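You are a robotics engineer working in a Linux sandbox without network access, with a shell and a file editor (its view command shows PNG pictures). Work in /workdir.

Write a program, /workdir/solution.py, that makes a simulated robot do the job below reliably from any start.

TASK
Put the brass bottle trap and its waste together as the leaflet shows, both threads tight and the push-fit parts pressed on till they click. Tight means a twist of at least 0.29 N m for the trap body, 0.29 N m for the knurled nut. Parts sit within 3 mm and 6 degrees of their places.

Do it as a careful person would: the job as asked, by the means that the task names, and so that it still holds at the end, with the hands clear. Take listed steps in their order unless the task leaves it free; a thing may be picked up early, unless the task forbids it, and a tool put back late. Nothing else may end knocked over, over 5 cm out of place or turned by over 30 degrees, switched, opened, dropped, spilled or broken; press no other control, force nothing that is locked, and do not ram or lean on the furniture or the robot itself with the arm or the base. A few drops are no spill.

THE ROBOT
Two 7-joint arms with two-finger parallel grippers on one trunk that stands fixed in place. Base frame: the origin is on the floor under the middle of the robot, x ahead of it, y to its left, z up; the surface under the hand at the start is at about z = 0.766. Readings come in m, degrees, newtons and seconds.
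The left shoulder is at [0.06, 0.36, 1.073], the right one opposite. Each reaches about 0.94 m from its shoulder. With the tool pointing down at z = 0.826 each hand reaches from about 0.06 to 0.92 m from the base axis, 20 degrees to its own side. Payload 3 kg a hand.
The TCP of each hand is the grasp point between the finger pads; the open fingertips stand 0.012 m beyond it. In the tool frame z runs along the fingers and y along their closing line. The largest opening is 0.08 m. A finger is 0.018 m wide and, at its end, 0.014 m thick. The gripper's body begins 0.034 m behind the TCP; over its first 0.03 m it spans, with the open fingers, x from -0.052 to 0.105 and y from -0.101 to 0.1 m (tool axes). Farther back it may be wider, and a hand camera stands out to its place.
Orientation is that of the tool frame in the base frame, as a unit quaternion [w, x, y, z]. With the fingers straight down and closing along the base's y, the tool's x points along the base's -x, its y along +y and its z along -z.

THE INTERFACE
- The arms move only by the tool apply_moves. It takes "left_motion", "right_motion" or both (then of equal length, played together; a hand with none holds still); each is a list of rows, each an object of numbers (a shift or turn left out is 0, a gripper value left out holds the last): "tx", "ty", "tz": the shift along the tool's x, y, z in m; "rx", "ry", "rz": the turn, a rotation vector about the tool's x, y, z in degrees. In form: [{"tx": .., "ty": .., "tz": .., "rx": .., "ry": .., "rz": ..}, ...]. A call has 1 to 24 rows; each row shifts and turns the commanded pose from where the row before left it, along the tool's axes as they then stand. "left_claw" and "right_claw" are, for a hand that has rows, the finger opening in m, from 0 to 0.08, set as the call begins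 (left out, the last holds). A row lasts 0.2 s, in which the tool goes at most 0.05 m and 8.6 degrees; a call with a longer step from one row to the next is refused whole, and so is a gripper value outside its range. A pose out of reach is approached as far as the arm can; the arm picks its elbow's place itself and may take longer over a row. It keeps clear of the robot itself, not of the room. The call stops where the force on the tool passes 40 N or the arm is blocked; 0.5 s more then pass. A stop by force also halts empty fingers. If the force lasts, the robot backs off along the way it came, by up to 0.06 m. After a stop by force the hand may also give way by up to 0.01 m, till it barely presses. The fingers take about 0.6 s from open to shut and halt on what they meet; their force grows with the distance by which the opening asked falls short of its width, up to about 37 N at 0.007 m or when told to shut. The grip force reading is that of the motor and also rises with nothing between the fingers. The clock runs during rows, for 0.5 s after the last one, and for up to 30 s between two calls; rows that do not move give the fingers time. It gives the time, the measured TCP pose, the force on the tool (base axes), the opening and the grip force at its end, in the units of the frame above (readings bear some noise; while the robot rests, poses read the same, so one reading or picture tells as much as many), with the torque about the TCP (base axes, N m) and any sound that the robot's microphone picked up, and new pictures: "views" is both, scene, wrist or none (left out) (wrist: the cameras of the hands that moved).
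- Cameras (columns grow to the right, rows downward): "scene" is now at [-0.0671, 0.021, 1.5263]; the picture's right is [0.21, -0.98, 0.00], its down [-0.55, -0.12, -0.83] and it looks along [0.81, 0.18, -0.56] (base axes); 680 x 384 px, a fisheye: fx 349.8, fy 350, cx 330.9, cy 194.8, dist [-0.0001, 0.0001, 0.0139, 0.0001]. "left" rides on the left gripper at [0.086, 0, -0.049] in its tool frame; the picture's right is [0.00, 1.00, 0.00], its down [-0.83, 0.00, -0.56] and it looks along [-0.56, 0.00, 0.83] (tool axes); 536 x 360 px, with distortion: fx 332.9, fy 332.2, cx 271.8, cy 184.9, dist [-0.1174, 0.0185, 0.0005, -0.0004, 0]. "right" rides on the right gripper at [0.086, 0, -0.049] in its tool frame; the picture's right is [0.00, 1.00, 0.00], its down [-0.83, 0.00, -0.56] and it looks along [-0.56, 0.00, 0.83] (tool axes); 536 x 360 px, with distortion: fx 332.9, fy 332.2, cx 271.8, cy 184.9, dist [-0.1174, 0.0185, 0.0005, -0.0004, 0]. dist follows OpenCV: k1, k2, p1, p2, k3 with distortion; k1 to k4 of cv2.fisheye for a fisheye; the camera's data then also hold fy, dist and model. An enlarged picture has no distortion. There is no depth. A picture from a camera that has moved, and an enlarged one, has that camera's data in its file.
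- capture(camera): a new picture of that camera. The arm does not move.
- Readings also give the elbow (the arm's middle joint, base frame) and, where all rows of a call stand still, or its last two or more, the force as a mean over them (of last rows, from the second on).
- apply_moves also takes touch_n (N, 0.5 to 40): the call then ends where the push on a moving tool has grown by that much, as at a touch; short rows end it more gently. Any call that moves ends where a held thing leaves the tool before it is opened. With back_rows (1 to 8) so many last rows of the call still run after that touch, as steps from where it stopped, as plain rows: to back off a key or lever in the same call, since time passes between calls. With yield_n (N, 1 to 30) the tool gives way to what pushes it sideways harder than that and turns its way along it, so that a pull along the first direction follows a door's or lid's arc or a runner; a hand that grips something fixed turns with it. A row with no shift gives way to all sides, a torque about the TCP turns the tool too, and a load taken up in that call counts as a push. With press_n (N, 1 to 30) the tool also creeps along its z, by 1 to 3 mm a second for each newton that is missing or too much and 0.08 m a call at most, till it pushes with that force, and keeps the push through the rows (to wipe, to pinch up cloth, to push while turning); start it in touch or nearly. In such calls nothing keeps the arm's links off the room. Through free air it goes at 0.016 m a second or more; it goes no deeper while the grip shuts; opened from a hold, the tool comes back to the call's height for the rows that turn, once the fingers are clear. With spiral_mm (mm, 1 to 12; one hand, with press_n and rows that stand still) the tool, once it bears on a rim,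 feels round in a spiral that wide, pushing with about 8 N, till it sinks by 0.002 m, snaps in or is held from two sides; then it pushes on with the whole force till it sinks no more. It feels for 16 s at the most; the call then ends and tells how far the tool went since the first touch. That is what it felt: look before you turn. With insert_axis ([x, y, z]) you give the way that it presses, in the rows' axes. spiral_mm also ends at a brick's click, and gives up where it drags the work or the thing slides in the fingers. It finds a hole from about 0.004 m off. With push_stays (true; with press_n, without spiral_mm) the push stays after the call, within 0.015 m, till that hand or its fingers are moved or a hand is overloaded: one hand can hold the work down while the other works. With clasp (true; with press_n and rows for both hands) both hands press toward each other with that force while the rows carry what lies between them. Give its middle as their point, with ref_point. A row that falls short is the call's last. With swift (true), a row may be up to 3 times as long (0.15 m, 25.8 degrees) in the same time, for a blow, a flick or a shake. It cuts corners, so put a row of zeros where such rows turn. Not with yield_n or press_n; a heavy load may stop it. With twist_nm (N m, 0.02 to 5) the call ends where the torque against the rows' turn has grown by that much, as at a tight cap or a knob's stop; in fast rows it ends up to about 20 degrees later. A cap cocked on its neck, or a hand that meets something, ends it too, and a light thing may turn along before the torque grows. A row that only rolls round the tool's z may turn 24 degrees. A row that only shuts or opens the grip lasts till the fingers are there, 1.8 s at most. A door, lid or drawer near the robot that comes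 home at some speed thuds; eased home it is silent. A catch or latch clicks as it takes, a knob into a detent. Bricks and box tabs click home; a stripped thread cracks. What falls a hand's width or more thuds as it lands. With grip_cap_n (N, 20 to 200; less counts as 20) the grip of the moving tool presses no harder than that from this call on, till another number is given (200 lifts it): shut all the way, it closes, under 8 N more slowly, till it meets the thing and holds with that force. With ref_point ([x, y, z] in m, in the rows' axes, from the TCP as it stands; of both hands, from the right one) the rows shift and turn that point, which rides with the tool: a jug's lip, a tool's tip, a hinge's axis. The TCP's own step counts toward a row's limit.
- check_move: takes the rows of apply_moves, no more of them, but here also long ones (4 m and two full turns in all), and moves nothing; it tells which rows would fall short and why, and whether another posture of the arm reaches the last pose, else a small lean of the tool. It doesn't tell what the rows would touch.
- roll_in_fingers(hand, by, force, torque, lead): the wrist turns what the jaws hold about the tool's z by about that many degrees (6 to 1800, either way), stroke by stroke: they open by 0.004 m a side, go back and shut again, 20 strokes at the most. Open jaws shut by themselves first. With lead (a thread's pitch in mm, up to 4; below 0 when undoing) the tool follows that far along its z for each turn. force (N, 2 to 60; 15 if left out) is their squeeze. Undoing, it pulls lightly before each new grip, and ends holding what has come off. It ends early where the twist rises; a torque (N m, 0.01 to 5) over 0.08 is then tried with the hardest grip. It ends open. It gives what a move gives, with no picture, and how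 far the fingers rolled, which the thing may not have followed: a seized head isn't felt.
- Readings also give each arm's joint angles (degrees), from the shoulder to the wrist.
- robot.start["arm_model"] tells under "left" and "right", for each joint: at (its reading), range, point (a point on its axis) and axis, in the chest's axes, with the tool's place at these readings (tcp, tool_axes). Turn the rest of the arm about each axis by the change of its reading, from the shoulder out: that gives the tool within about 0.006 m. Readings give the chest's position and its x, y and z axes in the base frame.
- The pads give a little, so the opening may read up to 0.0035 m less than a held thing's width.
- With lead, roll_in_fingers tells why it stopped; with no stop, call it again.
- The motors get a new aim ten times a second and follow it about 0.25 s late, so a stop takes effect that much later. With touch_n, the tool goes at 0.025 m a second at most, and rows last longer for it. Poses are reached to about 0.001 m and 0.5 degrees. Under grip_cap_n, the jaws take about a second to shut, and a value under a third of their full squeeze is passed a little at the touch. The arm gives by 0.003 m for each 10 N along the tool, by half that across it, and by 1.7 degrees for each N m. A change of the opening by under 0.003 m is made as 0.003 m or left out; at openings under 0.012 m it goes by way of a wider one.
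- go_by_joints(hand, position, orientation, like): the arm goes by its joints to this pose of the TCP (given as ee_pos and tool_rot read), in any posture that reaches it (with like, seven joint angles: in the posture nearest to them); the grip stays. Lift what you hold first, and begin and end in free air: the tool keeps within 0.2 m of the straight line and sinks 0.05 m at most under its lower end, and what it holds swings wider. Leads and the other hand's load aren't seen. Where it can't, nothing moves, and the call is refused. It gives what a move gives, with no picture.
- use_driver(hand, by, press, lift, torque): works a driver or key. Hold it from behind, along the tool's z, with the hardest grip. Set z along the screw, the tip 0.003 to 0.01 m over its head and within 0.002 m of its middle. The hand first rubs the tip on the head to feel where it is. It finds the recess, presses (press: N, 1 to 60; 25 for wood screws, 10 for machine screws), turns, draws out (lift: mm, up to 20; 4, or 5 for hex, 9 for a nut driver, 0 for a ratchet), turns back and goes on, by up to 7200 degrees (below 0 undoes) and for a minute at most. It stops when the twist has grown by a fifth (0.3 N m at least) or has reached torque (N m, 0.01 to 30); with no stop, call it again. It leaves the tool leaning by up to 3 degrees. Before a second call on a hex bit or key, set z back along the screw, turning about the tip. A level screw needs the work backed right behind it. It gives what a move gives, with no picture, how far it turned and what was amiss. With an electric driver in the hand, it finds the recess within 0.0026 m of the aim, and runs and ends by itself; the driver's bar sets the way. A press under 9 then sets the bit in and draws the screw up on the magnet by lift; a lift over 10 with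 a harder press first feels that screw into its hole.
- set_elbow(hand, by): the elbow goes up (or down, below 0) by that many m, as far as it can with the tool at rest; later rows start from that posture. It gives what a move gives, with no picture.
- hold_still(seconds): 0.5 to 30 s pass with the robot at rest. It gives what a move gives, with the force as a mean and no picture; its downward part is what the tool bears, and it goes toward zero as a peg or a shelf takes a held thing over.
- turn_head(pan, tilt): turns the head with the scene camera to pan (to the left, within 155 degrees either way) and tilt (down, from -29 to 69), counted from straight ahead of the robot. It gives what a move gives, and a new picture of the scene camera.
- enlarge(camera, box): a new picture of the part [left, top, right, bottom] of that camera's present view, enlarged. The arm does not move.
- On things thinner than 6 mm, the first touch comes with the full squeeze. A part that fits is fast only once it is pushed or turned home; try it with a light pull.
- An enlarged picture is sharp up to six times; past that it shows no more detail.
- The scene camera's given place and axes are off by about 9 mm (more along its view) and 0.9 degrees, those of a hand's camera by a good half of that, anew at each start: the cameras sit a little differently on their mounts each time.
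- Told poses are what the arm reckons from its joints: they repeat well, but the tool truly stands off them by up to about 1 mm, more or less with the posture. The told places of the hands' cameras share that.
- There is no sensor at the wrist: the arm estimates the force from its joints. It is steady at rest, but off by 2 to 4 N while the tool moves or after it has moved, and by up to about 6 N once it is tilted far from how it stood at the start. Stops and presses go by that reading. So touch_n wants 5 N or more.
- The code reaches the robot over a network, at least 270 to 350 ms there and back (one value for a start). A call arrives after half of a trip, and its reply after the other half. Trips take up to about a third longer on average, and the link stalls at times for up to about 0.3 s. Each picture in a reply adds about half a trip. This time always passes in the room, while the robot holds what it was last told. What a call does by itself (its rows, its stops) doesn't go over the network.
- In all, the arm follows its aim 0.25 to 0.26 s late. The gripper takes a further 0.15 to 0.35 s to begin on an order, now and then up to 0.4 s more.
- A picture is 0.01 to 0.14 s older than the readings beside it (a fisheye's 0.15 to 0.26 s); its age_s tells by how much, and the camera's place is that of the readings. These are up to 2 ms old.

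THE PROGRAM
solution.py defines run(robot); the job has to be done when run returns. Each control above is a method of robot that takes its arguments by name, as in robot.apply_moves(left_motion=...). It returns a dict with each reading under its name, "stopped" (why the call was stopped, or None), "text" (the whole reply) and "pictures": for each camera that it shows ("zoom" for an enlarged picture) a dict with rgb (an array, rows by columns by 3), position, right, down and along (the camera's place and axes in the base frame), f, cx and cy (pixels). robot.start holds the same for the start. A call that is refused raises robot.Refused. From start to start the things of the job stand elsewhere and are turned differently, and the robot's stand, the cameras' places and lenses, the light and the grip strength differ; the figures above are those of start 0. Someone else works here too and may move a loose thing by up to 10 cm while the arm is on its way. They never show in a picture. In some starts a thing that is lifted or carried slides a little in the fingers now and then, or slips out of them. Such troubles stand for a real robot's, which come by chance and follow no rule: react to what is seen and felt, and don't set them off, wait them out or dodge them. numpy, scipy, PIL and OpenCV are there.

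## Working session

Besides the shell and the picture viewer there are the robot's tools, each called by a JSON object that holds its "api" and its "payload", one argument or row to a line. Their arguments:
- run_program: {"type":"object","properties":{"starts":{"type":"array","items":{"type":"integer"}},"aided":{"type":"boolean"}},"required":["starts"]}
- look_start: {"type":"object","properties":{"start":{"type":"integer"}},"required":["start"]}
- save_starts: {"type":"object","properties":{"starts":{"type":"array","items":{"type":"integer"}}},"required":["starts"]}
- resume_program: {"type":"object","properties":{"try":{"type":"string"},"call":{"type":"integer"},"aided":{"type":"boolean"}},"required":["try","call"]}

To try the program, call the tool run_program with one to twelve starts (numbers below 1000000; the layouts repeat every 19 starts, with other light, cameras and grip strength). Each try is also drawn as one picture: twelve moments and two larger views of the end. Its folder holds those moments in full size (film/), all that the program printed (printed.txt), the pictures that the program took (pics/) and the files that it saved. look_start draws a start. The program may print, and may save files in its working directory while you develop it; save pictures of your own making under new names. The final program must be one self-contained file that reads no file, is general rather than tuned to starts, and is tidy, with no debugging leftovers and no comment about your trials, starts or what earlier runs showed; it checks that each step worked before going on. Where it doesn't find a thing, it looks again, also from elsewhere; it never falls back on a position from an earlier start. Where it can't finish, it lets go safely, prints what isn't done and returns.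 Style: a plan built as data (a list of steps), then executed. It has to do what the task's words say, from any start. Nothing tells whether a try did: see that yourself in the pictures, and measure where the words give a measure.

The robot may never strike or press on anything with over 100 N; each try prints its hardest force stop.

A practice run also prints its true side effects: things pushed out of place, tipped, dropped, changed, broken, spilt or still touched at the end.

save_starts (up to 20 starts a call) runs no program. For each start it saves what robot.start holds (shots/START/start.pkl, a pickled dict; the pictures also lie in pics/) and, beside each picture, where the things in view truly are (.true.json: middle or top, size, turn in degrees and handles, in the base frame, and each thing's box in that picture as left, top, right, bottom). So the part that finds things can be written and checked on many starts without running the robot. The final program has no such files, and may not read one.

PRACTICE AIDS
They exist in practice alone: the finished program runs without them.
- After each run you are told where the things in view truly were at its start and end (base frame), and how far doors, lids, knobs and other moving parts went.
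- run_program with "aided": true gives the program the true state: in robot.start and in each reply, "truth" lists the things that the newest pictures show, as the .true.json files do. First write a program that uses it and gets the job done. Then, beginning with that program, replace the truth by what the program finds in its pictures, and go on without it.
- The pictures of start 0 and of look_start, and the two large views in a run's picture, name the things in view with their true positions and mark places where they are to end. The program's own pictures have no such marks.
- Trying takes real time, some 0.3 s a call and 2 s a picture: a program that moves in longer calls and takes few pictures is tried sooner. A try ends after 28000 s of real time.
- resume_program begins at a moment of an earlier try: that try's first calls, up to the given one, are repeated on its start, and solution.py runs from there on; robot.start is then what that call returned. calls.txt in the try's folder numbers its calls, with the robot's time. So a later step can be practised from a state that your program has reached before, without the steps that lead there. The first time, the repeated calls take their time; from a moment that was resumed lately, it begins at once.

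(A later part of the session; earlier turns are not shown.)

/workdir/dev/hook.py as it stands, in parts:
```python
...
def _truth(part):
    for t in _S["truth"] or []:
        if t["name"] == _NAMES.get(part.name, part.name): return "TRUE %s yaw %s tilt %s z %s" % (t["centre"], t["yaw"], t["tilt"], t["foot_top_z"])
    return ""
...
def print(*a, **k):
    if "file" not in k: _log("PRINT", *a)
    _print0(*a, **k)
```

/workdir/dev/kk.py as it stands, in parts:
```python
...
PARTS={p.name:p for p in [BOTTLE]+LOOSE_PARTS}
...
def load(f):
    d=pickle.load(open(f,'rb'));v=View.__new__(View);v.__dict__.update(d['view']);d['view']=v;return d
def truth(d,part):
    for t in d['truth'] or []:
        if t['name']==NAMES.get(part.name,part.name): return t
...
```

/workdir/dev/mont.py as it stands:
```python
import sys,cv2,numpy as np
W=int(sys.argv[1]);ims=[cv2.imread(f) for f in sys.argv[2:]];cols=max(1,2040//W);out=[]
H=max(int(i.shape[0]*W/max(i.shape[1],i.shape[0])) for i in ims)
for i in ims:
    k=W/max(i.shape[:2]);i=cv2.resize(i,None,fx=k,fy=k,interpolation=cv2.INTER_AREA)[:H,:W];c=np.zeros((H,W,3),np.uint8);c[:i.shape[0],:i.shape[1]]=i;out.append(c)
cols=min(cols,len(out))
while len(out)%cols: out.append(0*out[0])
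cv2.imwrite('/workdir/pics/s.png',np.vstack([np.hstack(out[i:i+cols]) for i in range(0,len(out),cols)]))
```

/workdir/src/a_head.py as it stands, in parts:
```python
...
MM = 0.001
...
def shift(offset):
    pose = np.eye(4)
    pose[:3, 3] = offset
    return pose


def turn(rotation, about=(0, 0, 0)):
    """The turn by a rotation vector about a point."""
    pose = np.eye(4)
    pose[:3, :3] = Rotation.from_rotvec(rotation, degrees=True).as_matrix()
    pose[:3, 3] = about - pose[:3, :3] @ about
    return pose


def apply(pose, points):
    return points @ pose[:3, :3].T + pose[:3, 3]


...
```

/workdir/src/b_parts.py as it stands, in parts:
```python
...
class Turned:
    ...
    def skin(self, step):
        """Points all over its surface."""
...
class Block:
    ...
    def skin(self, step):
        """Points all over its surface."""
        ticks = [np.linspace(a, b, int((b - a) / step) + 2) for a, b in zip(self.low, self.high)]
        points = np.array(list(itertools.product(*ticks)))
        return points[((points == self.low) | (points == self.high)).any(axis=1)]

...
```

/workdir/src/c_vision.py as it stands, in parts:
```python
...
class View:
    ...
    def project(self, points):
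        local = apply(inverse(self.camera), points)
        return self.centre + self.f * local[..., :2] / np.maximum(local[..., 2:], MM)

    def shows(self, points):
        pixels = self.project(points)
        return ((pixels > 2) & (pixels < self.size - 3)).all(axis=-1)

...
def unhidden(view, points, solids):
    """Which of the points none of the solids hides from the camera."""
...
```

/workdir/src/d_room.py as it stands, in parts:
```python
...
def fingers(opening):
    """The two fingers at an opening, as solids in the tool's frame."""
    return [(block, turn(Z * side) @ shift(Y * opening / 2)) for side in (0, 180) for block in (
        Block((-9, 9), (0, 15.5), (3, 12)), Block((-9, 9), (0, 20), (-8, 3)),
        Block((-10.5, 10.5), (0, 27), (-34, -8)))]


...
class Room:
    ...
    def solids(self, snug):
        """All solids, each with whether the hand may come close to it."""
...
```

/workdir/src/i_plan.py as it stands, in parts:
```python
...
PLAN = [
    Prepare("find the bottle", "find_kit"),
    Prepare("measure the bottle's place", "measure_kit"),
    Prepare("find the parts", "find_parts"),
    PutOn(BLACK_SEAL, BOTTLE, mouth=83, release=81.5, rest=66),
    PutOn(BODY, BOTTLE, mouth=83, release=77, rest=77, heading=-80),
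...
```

View /workdir/pics/s.png

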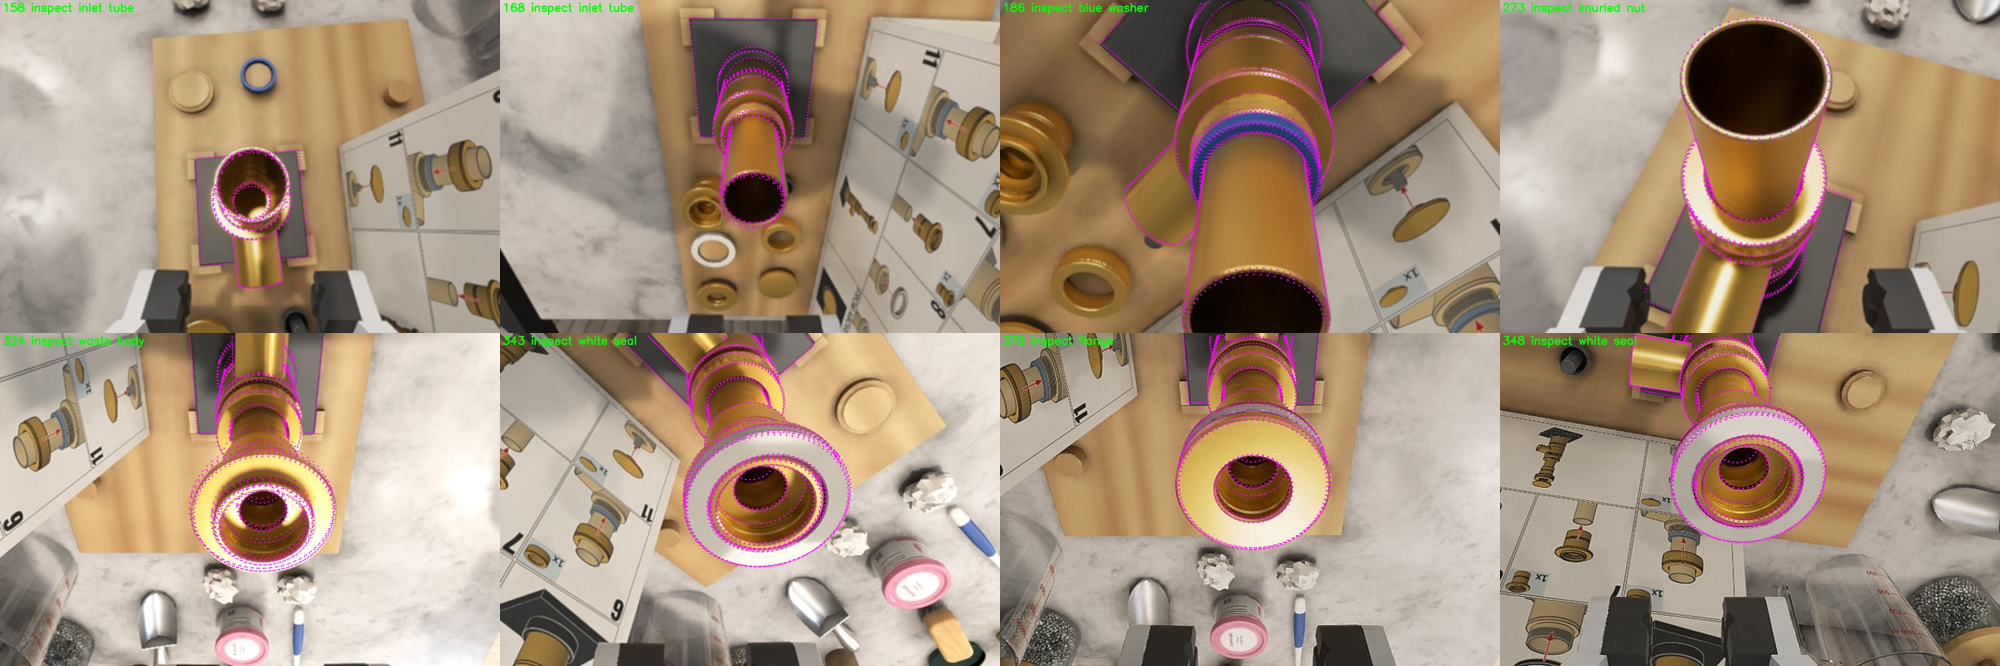

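```bash
cd /workdir/dev; cat > t_col.py <<'EOF'
from kk import *
import sys
rows={}
def tl(v,P):
    image=cv2.GaussianBlur(v.rgb.astype(np.float32)+3,(0,0),1);tint,light=image[...,2]/image[...,0]/v.grey,image[...,0]/np.median(image[...,0])
    u=np.clip(np.round(v.project(P)),0,v.size-1).astype(int);return tint[u[:,1],u[:,0]],light[u[:,1],u[:,0]]
order=[s for s in PLAN if isinstance(s,PutOn)]
for f in sorted(glob.glob('/workdir/runs/%s*/k*_inspect.pkl'%sys.argv[1])):
    d=load(f);part=PARTS[d['part']];v=d['view'];t=truth(d,part);st=d['after']
    if t is None or t['foot_top_z'][0]<.83: continue
    bl=[(s_,st['tool']@p) for s_,p in fingers(st['width'])]+[s for n,T in st['fitted'].items() if n!=part.name for s in PARTS[n].solids(st['kit']@T)]
    T=shift(np.r_[st['kit'][:2,3],t['foot_top_z'][0]])@turn(Z*-90)
    def stat(part,T,bl):
        sk=apply(T,part.shape.skin(.004));sk=sk[v.shows(sk)&unhidden(v,sk,part.solids(T)+bl)];a,b=tl(v,sk);return np.r_[np.percentile(a,[30,50,70]),np.percentile(b,[30,50,70])]
    rows.setdefault(part.name,[]).append(stat(part,T,bl))
    i=[s.part for s in order].index(part)
    if i+1<len(order):
        n=order[i+1];rows.setdefault('absent '+n.part.name,[]).append(stat(n.part,shift(np.r_[st['kit'][:2,3],.775+n.rest*MM])@turn(Z*-90),bl+part.solids(T)))
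for k,r in sorted(rows.items(),key=lambda a:a[0].replace('absent ','')+a[0]): r=np.array(r);print('%-20s'%k,len(r),'min',r.min(0),'max',r.max(0))
EOF
python3 t_col.py 018
```

```text
black seal           7 min [0.55 0.9  0.98 0.21 0.28 0.31] max [0.9  0.98 1.01 0.29 0.31 0.53]
absent blue washer   12 min [0.27 0.33 0.38 0.51 0.69 0.74] max [0.59 0.7  0.87 1.16 1.23 1.25]
blue washer          9 min [1.01 1.47 2.13 0.28 0.41 0.45] max [2.41 2.72 2.94 0.43 0.52 0.61]
absent flange        19 min [0.38 0.95 0.98 0.75 0.89 1.  ] max [0.52 1.03 1.04 0.95 1.05 1.19]
flange               5 min [0.41 0.43 0.44 0.72 0.76 0.81] max [0.48 0.56 0.74 0.94 1.16 1.25]
absent hair catcher  5 min [0.09 0.11 0.14 0.45 0.51 0.61] max [0.12 0.14 0.17 0.59 0.76 0.91]
absent inlet tube    12 min [0.27 0.56 0.93 0.48 0.9  1.09] max [0.5  0.95 0.99 0.7  1.05 1.24]
inlet tube           12 min [0.15 0.2  0.24 0.33 0.44 0.54] max [0.32 0.35 0.66 0.57 0.88 1.  ]
absent knurled nut   9 min [0.36 0.42 0.59 0.72 0.78 0.87] max [0.48 0.53 0.8  0.86 1.17 1.38]
knurled nut          14 min [0.3  0.39 0.42 0.68 0.77 0.89] max [0.45 0.49 0.74 0.88 1.06 1.14]
absent trap body     7 min [0.33 0.54 0.6  0.69 0.92 1.09] max [0.53 0.6  0.94 0.75 0.98 1.15]
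trap body            12 min [0.29 0.34 0.38 0.56 0.73 0.83] max [0.34 0.38 0.42 0.82 0.93 1.04]
absent waste body    14 min [0.3  0.47 0.62 0.79 0.94 1.04] max [0.46 0.68 0.97 0.94 1.18 1.39]
waste body           12 min [0.23 0.33 0.41 0.55 0.78 0.86] max [0.34 0.44 0.77 0.85 1.01 1.14]
absent white seal    12 min [0.37 0.44 0.49 0.64 0.69 0.89] max [0.7  0.79 1.05 1.05 1.16 1.23]
white seal           19 min [0.97 0.98 1.   0.83 0.97 0.99] max [1.03 1.05 1.05 1.18 1.26 1.32]
```

```bash
cd /workdir/dev; cat t_model.py | head -60; sed -n 38,60p tomo.py
```

```text
from tomo import *
import time
items=[]
for s in (0,1,2,9):
    vs,kit=cal_views('017_start%d'%s)
    for v in (vs[1],vs[3],vs[6],vs[7]):
        top=Part('t',Turned([(0,50,0),(26.7,50,0),(26.7,66),(21.8,66),(21.8,83),(18.7,83,1.1),(18.7,52,0),(0,52)]),'brass')
        sc,T=fit(v,BOTTLE,kit,level(.003)+[slide(unit(kit[:3,3]-v.eye),.002)]);items.append([v,shift(Z*.0008)@T])
P=dict(rr=32.7,rz=26.5,sz=10,sw=55,line=61.8,sh=66,core=21,th=72.5,ro=21.7,ri=18.8,ch=1.0,il=65.5,co=.5,cs=.5)
def model(p):
    return Part("bottle",Turned([(0,p['sz']),(p['rr'],p['sz'],0),(p['rr'],p['rz']),(26.7,p['rz']),(26.7,p['sh'],p['cs']),(p['core'],p['sh']),(p['core'],p['th']),(p['ro'],p['th'],0),(p['ro'],83,p['co']),(p['ri'],83,p['ch']),(p['ri'],20,0),(0,20)],lines=[(26.7,p['line']),(p['ri'],p['il'])]),'brass',extras=[(Block((-p['sw'],p['sw']),(-p['sw'],p['sw']),(0,p['sz'])),np.eye(4))])
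def score(p,keep=False):
    m=model(p);out=[]
    for it in items:
        sc,T=search(it[0],m,it[1],level(.0004)+[slide(unit(it[1][:3,3]-it[0].eye),.0006)],1.2,rounds=7);out.append(sc)
        if keep: it[1]=T
    return np.mean(out)
best=score(P,True);best=score(P,True);print(best,flush=True)
STEP=dict(rr=.3,rz=.8,sz=.6,sw=.3,line=.5,sh=.4,core=.4,th=.6,ro=.2,ri=.2,il=.6)
for k in (1,.5):
    for n,d in STEP.items():
        for sg in (1,-1):
            moved=False
            while True:
                Q=dict(P);Q[n]=round(P[n]+sg*d*k,2)
                if Q[n]<=0: break
                s=score(Q)
                if s>best+1e-4: P,best,moved=Q,s,True
                else: break
            if moved: break
        print(n,P[n],round(best,4),flush=True)
    best=score(P,True);print(P,best)
m=model(P);show([draw(items[i][0],[(m,items[i][1],[])],3,20) for i in (2,3,14,15)],1000)
    for s in (0,1,2,9):
        vs,kit=cal_views('017_start%d'%s)
        for v in vs[1:4]+vs[5:]:
            sc,T=fit(v,BOTTLE,kit,level(.003)+[slide(unit(kit[:3,3]-v.eye),.002)]);print(s,round(sc,2),(T-kit)[:3,3]*1e3);items.append((v,T,BOTTLE.solids(T)[:1]))
    ims=[]
    for rs,zs in ((np.arange(15,30,.2),np.arange(58,88,.2)),(np.arange(23,38,.2),np.arange(8,38,.2))):
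        ims.append(picture(tomo(items,rs,zs,None),rs,zs,BOTTLE,32))
    cv2.imwrite('/workdir/pics/s.png',np.hstack(ims)[...,::-1])
```

```bash
cd /workdir; ls; ls runs | tail -30; wc -l src/*.py; cat src/build.sh
```

```text
__pycache__
dev
pics
runs
shots
solution.py
src
start0
survey.py
014_start0
014_start1
014_start2
014_start3
015_start0
015_start3
015_start4
015_start6
015_start7
015_start8
016_start0
016_start1
016_start10
016_start12
016_start14
016_start2
016_start3
016_start5
016_start7
016_start9
017_start0
017_start1
017_start2
017_start9
018_start0
018_start1
018_start12
018_start2
018_start3
018_start9
   72 src/a_head.py
  184 src/b_parts.py
  254 src/c_vision.py
  240 src/d_room.py
  135 src/e_hand.py
  250 src/f_job.py
  274 src/g_fit.py
  100 src/h_screw.py
   93 src/i_plan.py
 1602 total
#!/bin/bash
# build.sh [dev files...] -> /workdir/solution.py
cd /workdir; cat src/[a-i]_*.py > solution.py
for f in "$@"; do echo >> solution.py; cat dev/$f >> solution.py; done
python3 -m py_compile solution.py && wc -l solution.py
```

```bash
cd /workdir; cat src/a_head.py src/b_parts.py src/c_vision.py
```

```text
"""Put the brass bottle trap and its waste together as the leaflet shows.

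The job is the list PLAN at the end of this file. Every part is found by fitting its
outline to the camera pictures, and every arm pose is checked for reach and clearance
before the arm goes there. Lengths are in m unless marked mm, angles are in degrees,
and a pose is a 4 x 4 matrix in the base frame.
"""
import itertools
from dataclasses import dataclass, replace

import cv2
import numpy as np
from scipy.optimize import least_squares
from scipy.spatial.transform import Rotation

MM = 0.001
X, Y, Z = np.eye(3)


class Trouble(Exception):
    """A step did not work; it may be tried again."""


# ---------------------------------------------------------------- poses

def shift(offset):
    pose = np.eye(4)
    pose[:3, 3] = offset
    return pose


def turn(rotation, about=(0, 0, 0)):
    """The turn by a rotation vector about a point."""
    pose = np.eye(4)
    pose[:3, :3] = Rotation.from_rotvec(rotation, degrees=True).as_matrix()
    pose[:3, 3] = about - pose[:3, :3] @ about
    return pose


def apply(pose, points):
    return points @ pose[:3, :3].T + pose[:3, 3]


def inverse(pose):
    return np.linalg.inv(pose)


def unit(vector):
    return vector / np.linalg.norm(vector, axis=-1, keepdims=True)


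def rotation_of(pose):
    return Rotation.from_matrix(pose[:3, :3]).as_rotvec(degrees=True)


def lean_of(pose):
    return np.degrees(np.arccos(np.clip(pose[2, 2], -1, 1)))


def heading_of(vector):
    return np.degrees(np.arctan2(vector[1], vector[0]))


def wrapped(angle):
    return (angle + 180) % 360 - 180


def tool_pose(position, yaw=0.0, tilt=0.0):
    """Fingers down and the camera behind them; a tilt swings the fingers forward."""
    return shift(position) @ turn(Z * yaw) @ turn(Y * (180 - tilt))


# ---------------------------------------------------------------- the parts

def circle(radius, step):
    """Directions to points that lie a step apart on a circle."""
    angle = np.arange(0, 2 * np.pi, step / radius)
    return np.c_[np.cos(angle), np.sin(angle), 0 * angle]


class Turned:
    """A round solid, from its section: (radius, height[, chamfer]) in mm, anticlockwise."""

    def __init__(self, section, lines=()):
        corners = np.array([corner[:2] for corner in section], float)
        points = []
        for i, corner in enumerate(corners):
            back, on = corners[i - 1] - corner, corners[(i + 1) % len(corners)] - corner
            chamfer = section[i][2] if len(section[i]) > 2 else 0.5
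            if chamfer and corner[0] and back[0] * on[1] < back[1] * on[0]:
                points += [corner + chamfer * unit(back), corner + chamfer * unit(on)]
            else:
                points.append(corner)
        points = np.array(points)
        self.section = points * MM
        self.circles = [c * MM for c in np.array([*points, *lines]) if c[0]]
        self.radius, self.height = self.section.max(axis=0)
        self.centre, self.reach = Z * self.height / 2, np.hypot(self.radius, self.height / 2)
        mask = np.zeros((int(self.height * 1e4) + 200, int(self.radius * 1e4) + 100), np.uint8)
        cv2.fillPoly(mask, [np.round(points * 10 + [0, 100]).astype(np.int32)], 1)
        self.mask = cv2.erode(mask, np.ones((3, 3))).astype(bool)
        self.field = cv2.distanceTransform(1 - mask, cv2.DIST_L2, 5) * MM / 10

    def cells(self, points):
        """The nearest cells of the section's grid, and how far off that grid the points are."""
        across, up = np.hypot(points[..., 0], points[..., 1]) * 1e4 + 0.5, points[..., 2] * 1e4 + 100.5
        columns, rows = np.minimum(across, self.mask.shape[1] - 1), np.clip(up, 0, len(self.mask) - 1)
        return (rows.astype(int), columns.astype(int)), (across - columns, up - rows)

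    def holds(self, points):
        return self.mask[self.cells(points)[0]]

    def distance(self, points):
        cells, beyond = self.cells(points)
        return np.hypot(self.field[cells], np.hypot(*beyond) * MM / 10)

    def skin(self, step):
        """Points all over its surface."""
        circles = []
        for one, other in zip(self.section, np.roll(self.section, -1, axis=0)):
            count = int(np.linalg.norm(other - one) / step + 0.8)
            circles += [one + (other - one) * (i + 0.5) / count for i in range(count)]
        return np.vstack([circle(radius, step) * radius + Z * height
                          for radius, height in circles if radius])

    def edges(self, eye, step):
        """Points on the circles and on the flanks seen from eye, with their tangents."""
        points, tangents = [], []
        for radius, height in self.circles:
            ways = circle(radius, step)
            points.append(ways * radius + Z * height)
            tangents.append(np.cross(Z, ways))
        for (radius, low), (other, high) in zip(self.section, np.roll(self.section, -1, axis=0)):
            if radius == other and high > low + step and np.hypot(*eye[:2]) > radius > 0:
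                heights = np.arange(low + step / 2, high, step / 2)[:, None]
                for side in (1, -1):
                    angle = np.arctan2(eye[1], eye[0]) + side * np.arccos(radius / np.hypot(*eye[:2]))
                    points.append(radius * (np.cos(angle) * X + np.sin(angle) * Y) + heights * Z)
                    tangents.append(np.ones_like(heights) * Z)
        return np.vstack(points), np.vstack(tangents)


class Block:
    """A box, from its extents along x, y and z in mm."""

    def __init__(self, *extents):
        self.low, self.high = np.array(extents).T * MM
        self.centre, self.reach = (self.low + self.high) / 2, np.linalg.norm(self.high - self.low) / 2

    def holds(self, points):
        return ((points > self.low) & (points < self.high - MM / 5)).all(axis=-1)

    def distance(self, points):
        beyond = np.maximum(self.low - points, points - self.high)
        return np.linalg.norm(np.maximum(beyond, 0), axis=-1) + np.minimum(beyond.max(axis=-1), 0)

    def skin(self, step):
        """Points all over its surface."""
        ticks = [np.linspace(a, b, int((b - a) / step) + 2) for a, b in zip(self.low, self.high)]
        points = np.array(list(itertools.product(*ticks)))
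        return points[((points == self.low) | (points == self.high)).any(axis=1)]

    def edges(self, eye, step):
        """Points on the edges of its top face, with their tangents."""
        points, tangents = [], []
        for axis, way in enumerate((X, Y)):
            along = np.arange(0, self.high[axis] - self.low[axis], step)[:, None]
            points += [self.high - along * way, np.r_[self.low[:2], self.high[2]] + along * way]
            tangents += [np.ones_like(along) * way] * 2
        return np.vstack(points), np.vstack(tangents)


@dataclass(eq=False)
class Part:
    """A part of the kit. Its frame has the origin in its foot and z along its axis. Sizes in mm."""
    name: str
    shape: Turned
    colour: str
    seat: float = 0         # height of its foot over the board in the finished trap
    pinch: float = 0        # height at which the fingers take it
    width: float = 0        # its width there
    tips: float = 0         # height under which the fingertips may not reach
    wall: float = 0         # for a soft ring, which is taken by its wall: the wall's radius
    ledge: tuple = (0, 0)   # to press it down: the fingers' opening and the height they bear on
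    pedestal: float = 0     # height of the pedestal it is laid out on
    rests: tuple = ()       # leans at which it can come to rest other than upright
    reversible: bool = False
    extras: tuple = ()      # pieces that are not round about its axis, each a shape and a pose

    def solids(self, pose):
        return [(self.shape, pose)] + [(shape, pose @ place) for shape, place in self.extras]

    def middle(self, pose):
        return apply(pose, self.shape.centre)

    def resting(self, lean, heading):
        """Its pose when it lies on the plane z = 0 with its middle over the origin."""
        pose = turn(Z * heading) @ turn(Y * lean) @ shift(-self.shape.centre)
        return shift(-Z * self.lowest(pose)) @ pose

    def lowest(self, pose):
        return pose[2, 3] + (self.shape.section @ [-np.hypot(*pose[:2, 2]), pose[2, 2]]).min()

    def highest(self, pose):
        return pose[2, 3] + (self.shape.section @ [np.hypot(*pose[:2, 2]), pose[2, 2]]).max()


def ring(inner, outer, height, mouth=0.9):
    return Turned([(inner, 0, mouth), (outer, 0), (outer, height), (inner, height)])


STAND = Block((-55, 55), (-55, 55), (0, 9.8))
BOTTLE = Part(
    "bottle", Turned([(0, 9.8), (32.6, 9.8, 0), (32.6, 26.5), (26.7, 26.5), (26.7, 66.2), (21, 66.2),
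                      (21, 72.5), (21.7, 72.5, 0), (21.7, 83), (18.8, 83, 1), (18.8, 26, 0), (0, 26)],
                     lines=[(26.7, 61.8), (18.8, 65.4)]),
    "brass", extras=[(STAND, np.eye(4))])
BLACK_SEAL = Part(
    "black seal", ring(22.3, 26.7, 5), "dark",
    seat=66, pinch=4, width=4.9, tips=2.8, wall=23.6, ledge=(45.4, 5), pedestal=8)
BODY = Part(
    "trap body", Turned([(22.3, 0), (26.7, 0), (26.7, 52), (20.4, 52), (20.4, 66), (16.2, 66, 1.3),
                         (16.2, 12, 0), (22.3, 12)], lines=[(26.7, 13), (26.7, 48.5)]),
    "brass", seat=71, pinch=61, width=40.8, tips=54.5, ledge=(28, 66),
    extras=[(ring(13, 15.5, 36, 0.5), shift([0.0215, 0, 0.0315]) @ turn(Y * 90))])
TUBE = Part(
    "inlet tube", Turned([(14.4, 0, 0), (15.7, 0), (15.7, 110), (14.4, 110, 0)]), "brass",
    seat=93, pinch=100, width=31.4, tips=70, ledge=(18, 110), rests=(90,), reversible=True)
WASHER = Part(
    "blue washer", ring(16.2, 19.7, 7, 0.8), "blue",
    seat=137, pinch=4, width=39.4, tips=0.8, ledge=(33.4, 7), pedestal=8)
NUT = Part(
    "knurled nut", Turned([(20.9, 0), (24.7, 0), (24.7, 19), (16.3, 19, 0.9), (16.3, 16, 0),
                           (20.9, 16)]),
    "brass", seat=128, pinch=11, width=49.4, tips=3.5, ledge=(36, 19), rests=(90,))
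WASTE = Part(
    "waste body", Turned([(16.2, 0), (19.3, 0), (19.3, 40), (28.7, 40), (28.7, 44), (19.6, 44),
                          (19.6, 50), (16.7, 50, 0.7), (16.7, 38), (9.7, 38), (9.7, 16, 0), (16.2, 16)],
                         lines=[(19.3, 16), (19.3, 18.5)]),
    "brass", seat=187, pinch=42, width=57.4, tips=28, ledge=(24, 50), rests=(77,))
WHITE_SEAL = Part(
    "white seal", ring(20.1, 28.7, 6), "white",
    seat=231, pinch=5, width=8.9, tips=2.8, wall=23.6, ledge=(42, 6), pedestal=8)
FLANGE = Part(
    "flange", Turned([(13.7, 0), (16.4, 0), (16.4, 12), (28.7, 12), (28.7, 18, 1), (13.7, 18, 1)]),
    "brass", seat=225, pinch=15, width=57.4, tips=6, ledge=(28, 18), rests=(44,))
CATCHER = Part(
    "hair catcher", Turned([(0, 0), (13.2, 0), (13.2, 14), (11.5, 14, 0), (11.5, 2), (6, 2), (6, 36),
                            (0, 36)]),
    "dark", seat=225, pinch=31, width=12, tips=21, ledge=(0, 36), rests=(108,))
DOME = Part(
    "dome", Turned([(6.4, 0), (10.2, 0), (10.2, 10), (26.9, 10), (26.9, 14.5), (0, 17), (0, 10),
                    (6.4, 10)]),
    "brass", seat=251, pinch=12, width=53.8, tips=3, ledge=(0, 17), rests=(31,))


# ---------------------------------------------------------------- seeing

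BINS = 12
# A colour is a range of blue over red (1 for grey) and a range of brightness (1 for the median).
COLOURS = {"brass": ((0, 0.5), (0, 9)), "blue": ((1.5, 99), (0, 9)),
           "white": ((0.8, 1.25), (1.1, 9)), "dark": ((0.7, 1.5), (0, 0.7))}


class View:
    """An enlarged picture, with the pose of its camera and that camera's blue over red for grey."""

    def __init__(self, picture, correction, grey):
        self.rgb = picture["rgb"]
        self.grey = grey
        self.told = camera_pose(picture)
        self.camera = self.told @ correction
        self.f = picture["f"]
        self.centre = np.array([picture["cx"], picture["cy"]])
        self.size = np.array(self.rgb.shape[1::-1])
        self.maps = {}

    @property
    def eye(self):
        return self.camera[:3, 3]

    def project(self, points):
        local = apply(inverse(self.camera), points)
        return self.centre + self.f * local[..., :2] / np.maximum(local[..., 2:], MM)

    def shows(self, points):
        pixels = self.project(points)
        return ((pixels > 2) & (pixels < self.size - 3)).all(axis=-1)

    def coloured(self, colour):
        """The mask of the pixels of a colour."""
        image = cv2.GaussianBlur(self.rgb.astype(np.float32) + 3, (0, 0), 1)
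        tint, light = image[..., 2] / image[..., 0] / self.grey, image[..., 0] / np.median(image[..., 0])
        (cold, warm), (dim, bright) = COLOURS[colour]
        return ((tint > cold) & (tint < warm) & (light > dim) & (light < bright)).astype(np.uint8)

    def share(self, mask, points):
        """The share of the points (along the last axis but one) that fall on the mask."""
        pixels = np.clip(np.round(self.project(points)), 0, self.size - 1).astype(int)
        return (mask[pixels[..., 1], pixels[..., 0]] * self.shows(points)).mean(axis=-1)

    def blank(self, mask, solids):
        """Clear the mask where the solids stand."""
        for shape, pose in solids:
            pixels = self.project(apply(pose, shape.skin(shape.reach / 8)))
            cv2.fillConvexPoly(mask, cv2.convexHull(np.clip(pixels, -2e4, 2e4).astype(np.int32)), 0)

    def edge_maps(self, blur):
        """For each edge direction, how clearly each pixel shows such an edge; stacked."""
        if blur not in self.maps:
            image = cv2.GaussianBlur(np.log(self.rgb.astype(np.float32) + 25), (0, 0), blur)
            gx, gy = cv2.Sobel(image, -1, 1, 0) / 8, cv2.Sobel(image, -1, 0, 1) / 8
            xx, xy, yy = (gx * gx).sum(2), (gx * gy).sum(2), (gy * gy).sum(2)
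            energy = xx + yy + 1e-9
            weight = np.sqrt(energy) / (np.sqrt(energy) + 0.024 / blur ** 0.8)
            angles = np.arange(BINS) * np.pi / BINS
            self.maps[blur] = np.vstack([
                weight * cv2.pow((c * c * xx + 2 * c * s * xy + s * s * yy) / energy, 6)
                for c, s in np.c_[np.cos(angles), np.sin(angles)].astype(np.float32)])
        return self.maps[blur]

    def agreement(self, pixels, normals, blur):
        """How well each of several outlines (rows of pixels) lies on edges, from 0 to 1."""
        layer = np.round(np.arctan2(normals[:, 1], normals[:, 0]) * BINS / np.pi) % BINS
        height = len(self.rgb)
        rows = np.clip(pixels[..., 1], 0, height - 1) + (layer * height).astype(np.float32)
        return np.concatenate([
            cv2.remap(self.edge_maps(blur), np.ascontiguousarray(pixels[i:i + 30000, :, 0]),
                      rows[i:i + 30000], cv2.INTER_LINEAR).mean(axis=1)
            for i in range(0, len(rows), 30000)])


def camera_pose(picture):
    pose = shift(picture["position"])
    axes = np.array([picture["right"], picture["down"], picture["along"]]).T
    pose[:3, :3] = Rotation.from_matrix(axes).as_matrix()
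    return pose


def unhidden(view, points, solids):
    """Which of the points none of the solids hides from the camera."""
    seen = np.ones(len(points), bool)
    for shape, pose in solids:
        local = apply(inverse(pose), points[seen]).astype(np.float32)
        ways = unit(apply(inverse(pose), view.eye) - local).astype(np.float32)
        nearest = ((shape.centre - local) * ways).sum(axis=1)
        first = np.maximum(nearest - shape.reach, 0.5 * MM)[:, None]
        steps = (first + np.arange(0, 2 * shape.reach, 0.6 * MM)).astype(np.float32)
        seen[seen] = ~shape.holds(local[:, None] + steps[..., None] * ways[:, None]).any(axis=1)
    return seen


def outline(view, part, pose, blockers, gap):
    """The part's visible edge points, about gap pixels apart, and their normals in the picture."""
    step = gap * np.linalg.norm(part.middle(pose) - view.eye) / view.f
    points, tangents = [], []
    for shape, place in part.solids(pose):
        local, ways = shape.edges(apply(inverse(place), view.eye), step)
        points.append(apply(place, local))
        tangents.append(ways @ place[:3, :3].T)
    points, tangents = np.vstack(points), np.vstack(tangents)
    seen = view.shows(points)
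    seen[seen] = unhidden(view, points[seen], part.solids(pose) + list(blockers))
    points, tangents = points[seen], tangents[seen]
    ways = view.project(points + 1e-4 * tangents) - view.project(points)
    return points, unit(ways[:, ::-1] * [-1, 1] + 1e-9)


def slide(way, span):
    """A freedom of a fit: a shift along a direction, by up to span either way."""
    return np.r_[way, 0, 0, 0], span


def swing(axis, span, lever=np.zeros(3)):
    """A freedom of a fit: a turn about an axis, from which a lever leads to the part's middle."""
    return np.r_[np.cross(np.radians(axis), lever), axis], span


def level(span):
    return [slide(X, span), slide(Y, span)]


def leaning(span):
    return [swing(X, span), swing(Y, span)]


def search(view, part, pose, freedoms, blur, blockers=(), rounds=0):
    """The best pose on a grid over the freedoms, then refined in so many rounds; with its score."""
    points, normals = outline(view, part, pose, blockers, 3 + 1.5 * blur)
    if len(points) < 25:
        return 0.0, pose
    twists = np.array([twist for twist, _ in freedoms])
    middle = part.middle(pose)
    speeds = twists[:, None, :3] + np.cross(np.radians(twists[:, None, 3:]), points - middle)
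    pixels = view.project(points)
    slopes = (view.project(points + 1e-5 * speeds) - pixels) / 1e-5
    steps = 0.9 * blur / np.sqrt(((slopes * normals).sum(axis=2) ** 2).mean(axis=1) + 1e-6)
    counts = [int(span / step + 0.5) for (_, span), step in zip(freedoms, steps)]
    grid = np.stack(np.meshgrid(*[np.arange(-n, n + 1) for n in counts]), -1).reshape(-1, len(counts))
    around = np.array(list(itertools.product((0, -1, 1), repeat=len(counts))))
    limits = np.array([span for _, span in freedoms]) + 2 * steps
    flat = slopes.reshape(len(counts), -1).astype(np.float32)
    best = np.zeros(len(counts))
    for _ in range(rounds + 1):
        trials = np.clip(best + grid * steps, -limits, limits)
        moved = (trials.astype(np.float32) @ flat).reshape(len(trials), -1, 2) + pixels.astype(np.float32)
        scores = view.agreement(moved, normals, blur) - 0.015 * ((trials / limits) ** 2).sum(axis=1)
        if not grid[scores.argmax()].any() or grid is not around:
            steps = steps / 2
        best, grid = trials[scores.argmax()], around
    twist = best @ twists
    return float(scores.max()), shift(twist[:3]) @ turn(twist[3:], middle) @ pose


def scale_of(view, part, point):
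    """Half the size of the part at a point, in pixels."""
    return view.f * part.shape.reach / np.linalg.norm(point - view.eye)


def blurs_for(view, part, point):
    scale = scale_of(view, part, point)
    return (4, 2) if scale > 80 else (2,) if scale > 40 else (1.2,)


def fit(view, part, pose, freedoms, blockers=()):
    """Fit the part's outline to the picture, from coarse to fine. Gives the score and the pose."""
    for blur in blurs_for(view, part, part.middle(pose)):
        _, pose = search(view, part, pose, freedoms, blur, blockers, rounds=6)
        freedoms = [(twist, span / 6) for twist, span in freedoms]
    return search(view, part, pose, freedoms, 1.2, blockers, rounds=10)


def better(likely, possible):
    """Of two fits the likely one, unless the other is clearly better."""
    return possible if possible[0] > likely[0] + 0.06 else likely


def evidence(view, part, score, pose, blockers=()):
    """How much speaks for a fit: one that accounts for more edges counts for more."""
    return (score - 0.25) * len(outline(view, part, pose, blockers, 6)[0])


def scan(view, part, spots, mask):
    """Fits of the part, upright or at rest on its side, at those spots where the mask suits it."""
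    gaps = cv2.distanceTransform(1 - mask, cv2.DIST_L2, 3)
    middles = spots + Z * part.shape.height / 3
    spots = spots[view.share(gaps < scale_of(view, part, spots.mean(axis=0)), middles[:, None]) > 0]
    if not len(spots):
        return []
    rough, skin = [], np.vstack([apply(pose, shape.skin(part.shape.reach / 6))
                                 for shape, pose in part.solids(np.eye(4)) if shape is not STAND])
    for lean in (0, *part.rests):
        for heading in range(0, 360, 20) if lean or part.extras else [0]:
            rest = part.resting(lean, heading)
            sample = shift(spots.mean(axis=0)) @ rest
            seen = apply(rest, skin[unhidden(view, apply(sample, skin), part.solids(sample))])
            fills = view.share(gaps < 1.5, spots[:, None] + seen[::len(seen) // 30 + 1])
            for i in peaks(spots, fills):
                blur = blurs_for(view, part, spots[i])[0]
                score, pose = search(view, part, shift(spots[i]) @ rest, level(0.008), blur)
                rough.append((evidence(view, part, score * fills[i], pose), fills[i], pose))
    hits = []
    for _, fill, pose in sorted(rough, key=lambda hit: -hit[0]):
        if len(hits) < 8 and not any(agree(part, pose, other, 0.02, 35) for _, other in hits):
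            score, pose = fit(view, part, pose, lying_freely(part, pose, 0.004))
            hits.append((score * fill ** 0.5, pose))
    return sorted(hits, key=lambda hit: -evidence(view, part, *hit))


def agree(part, one, other, distance, angle=11):
    """Whether two poses of a part are alike."""
    ways = (0, 2) if part.extras else (2,)
    return (np.linalg.norm(part.middle(one) - part.middle(other)) < distance
            and all(one[:3, way] @ other[:3, way] > np.cos(np.radians(angle)) for way in ways))


def lying_freely(part, pose, span):
    """The freedoms of a part that rests on a level surface."""
    return level(span) + ([swing(Z, 12)] if lean_of(pose) > 10 or part.extras else [])


def peaks(spots, fills):
    """The indices of the best filled spots, well apart from each other."""
    fills = fills.copy()
    while fills.max() > 0.6:
        best = fills.argmax()
        fills[np.linalg.norm(spots - spots[best], axis=1) < 0.03] = 0
        yield best


def calibrate(sightings, guess):
    """A camera's error on its mount and the place of a point, from sightings of that point.

    A sighting is the told pose of the camera and where the point was seen in its frame.
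    """
    def correction(unknowns):
        return shift(unknowns[:3] * MM) @ turn(unknowns[3:6])

    def misses(unknowns):
        point = guess + unknowns[6:] * MM
        rows = [unknowns[:3] / 30, unknowns[3:6] / 3]
        for told, seen in sightings:
            miss = (apply(inverse(told @ correction(unknowns)), point) - seen) / MM
            rows.append(miss - 0.7 * unit(seen) * (miss @ unit(seen)))
        return np.concatenate(rows)

    result = least_squares(misses, np.zeros(9))
    return correction(result.x), guess + result.x[6:] * MM, abs(result.fun[6:]).max() * MM
```

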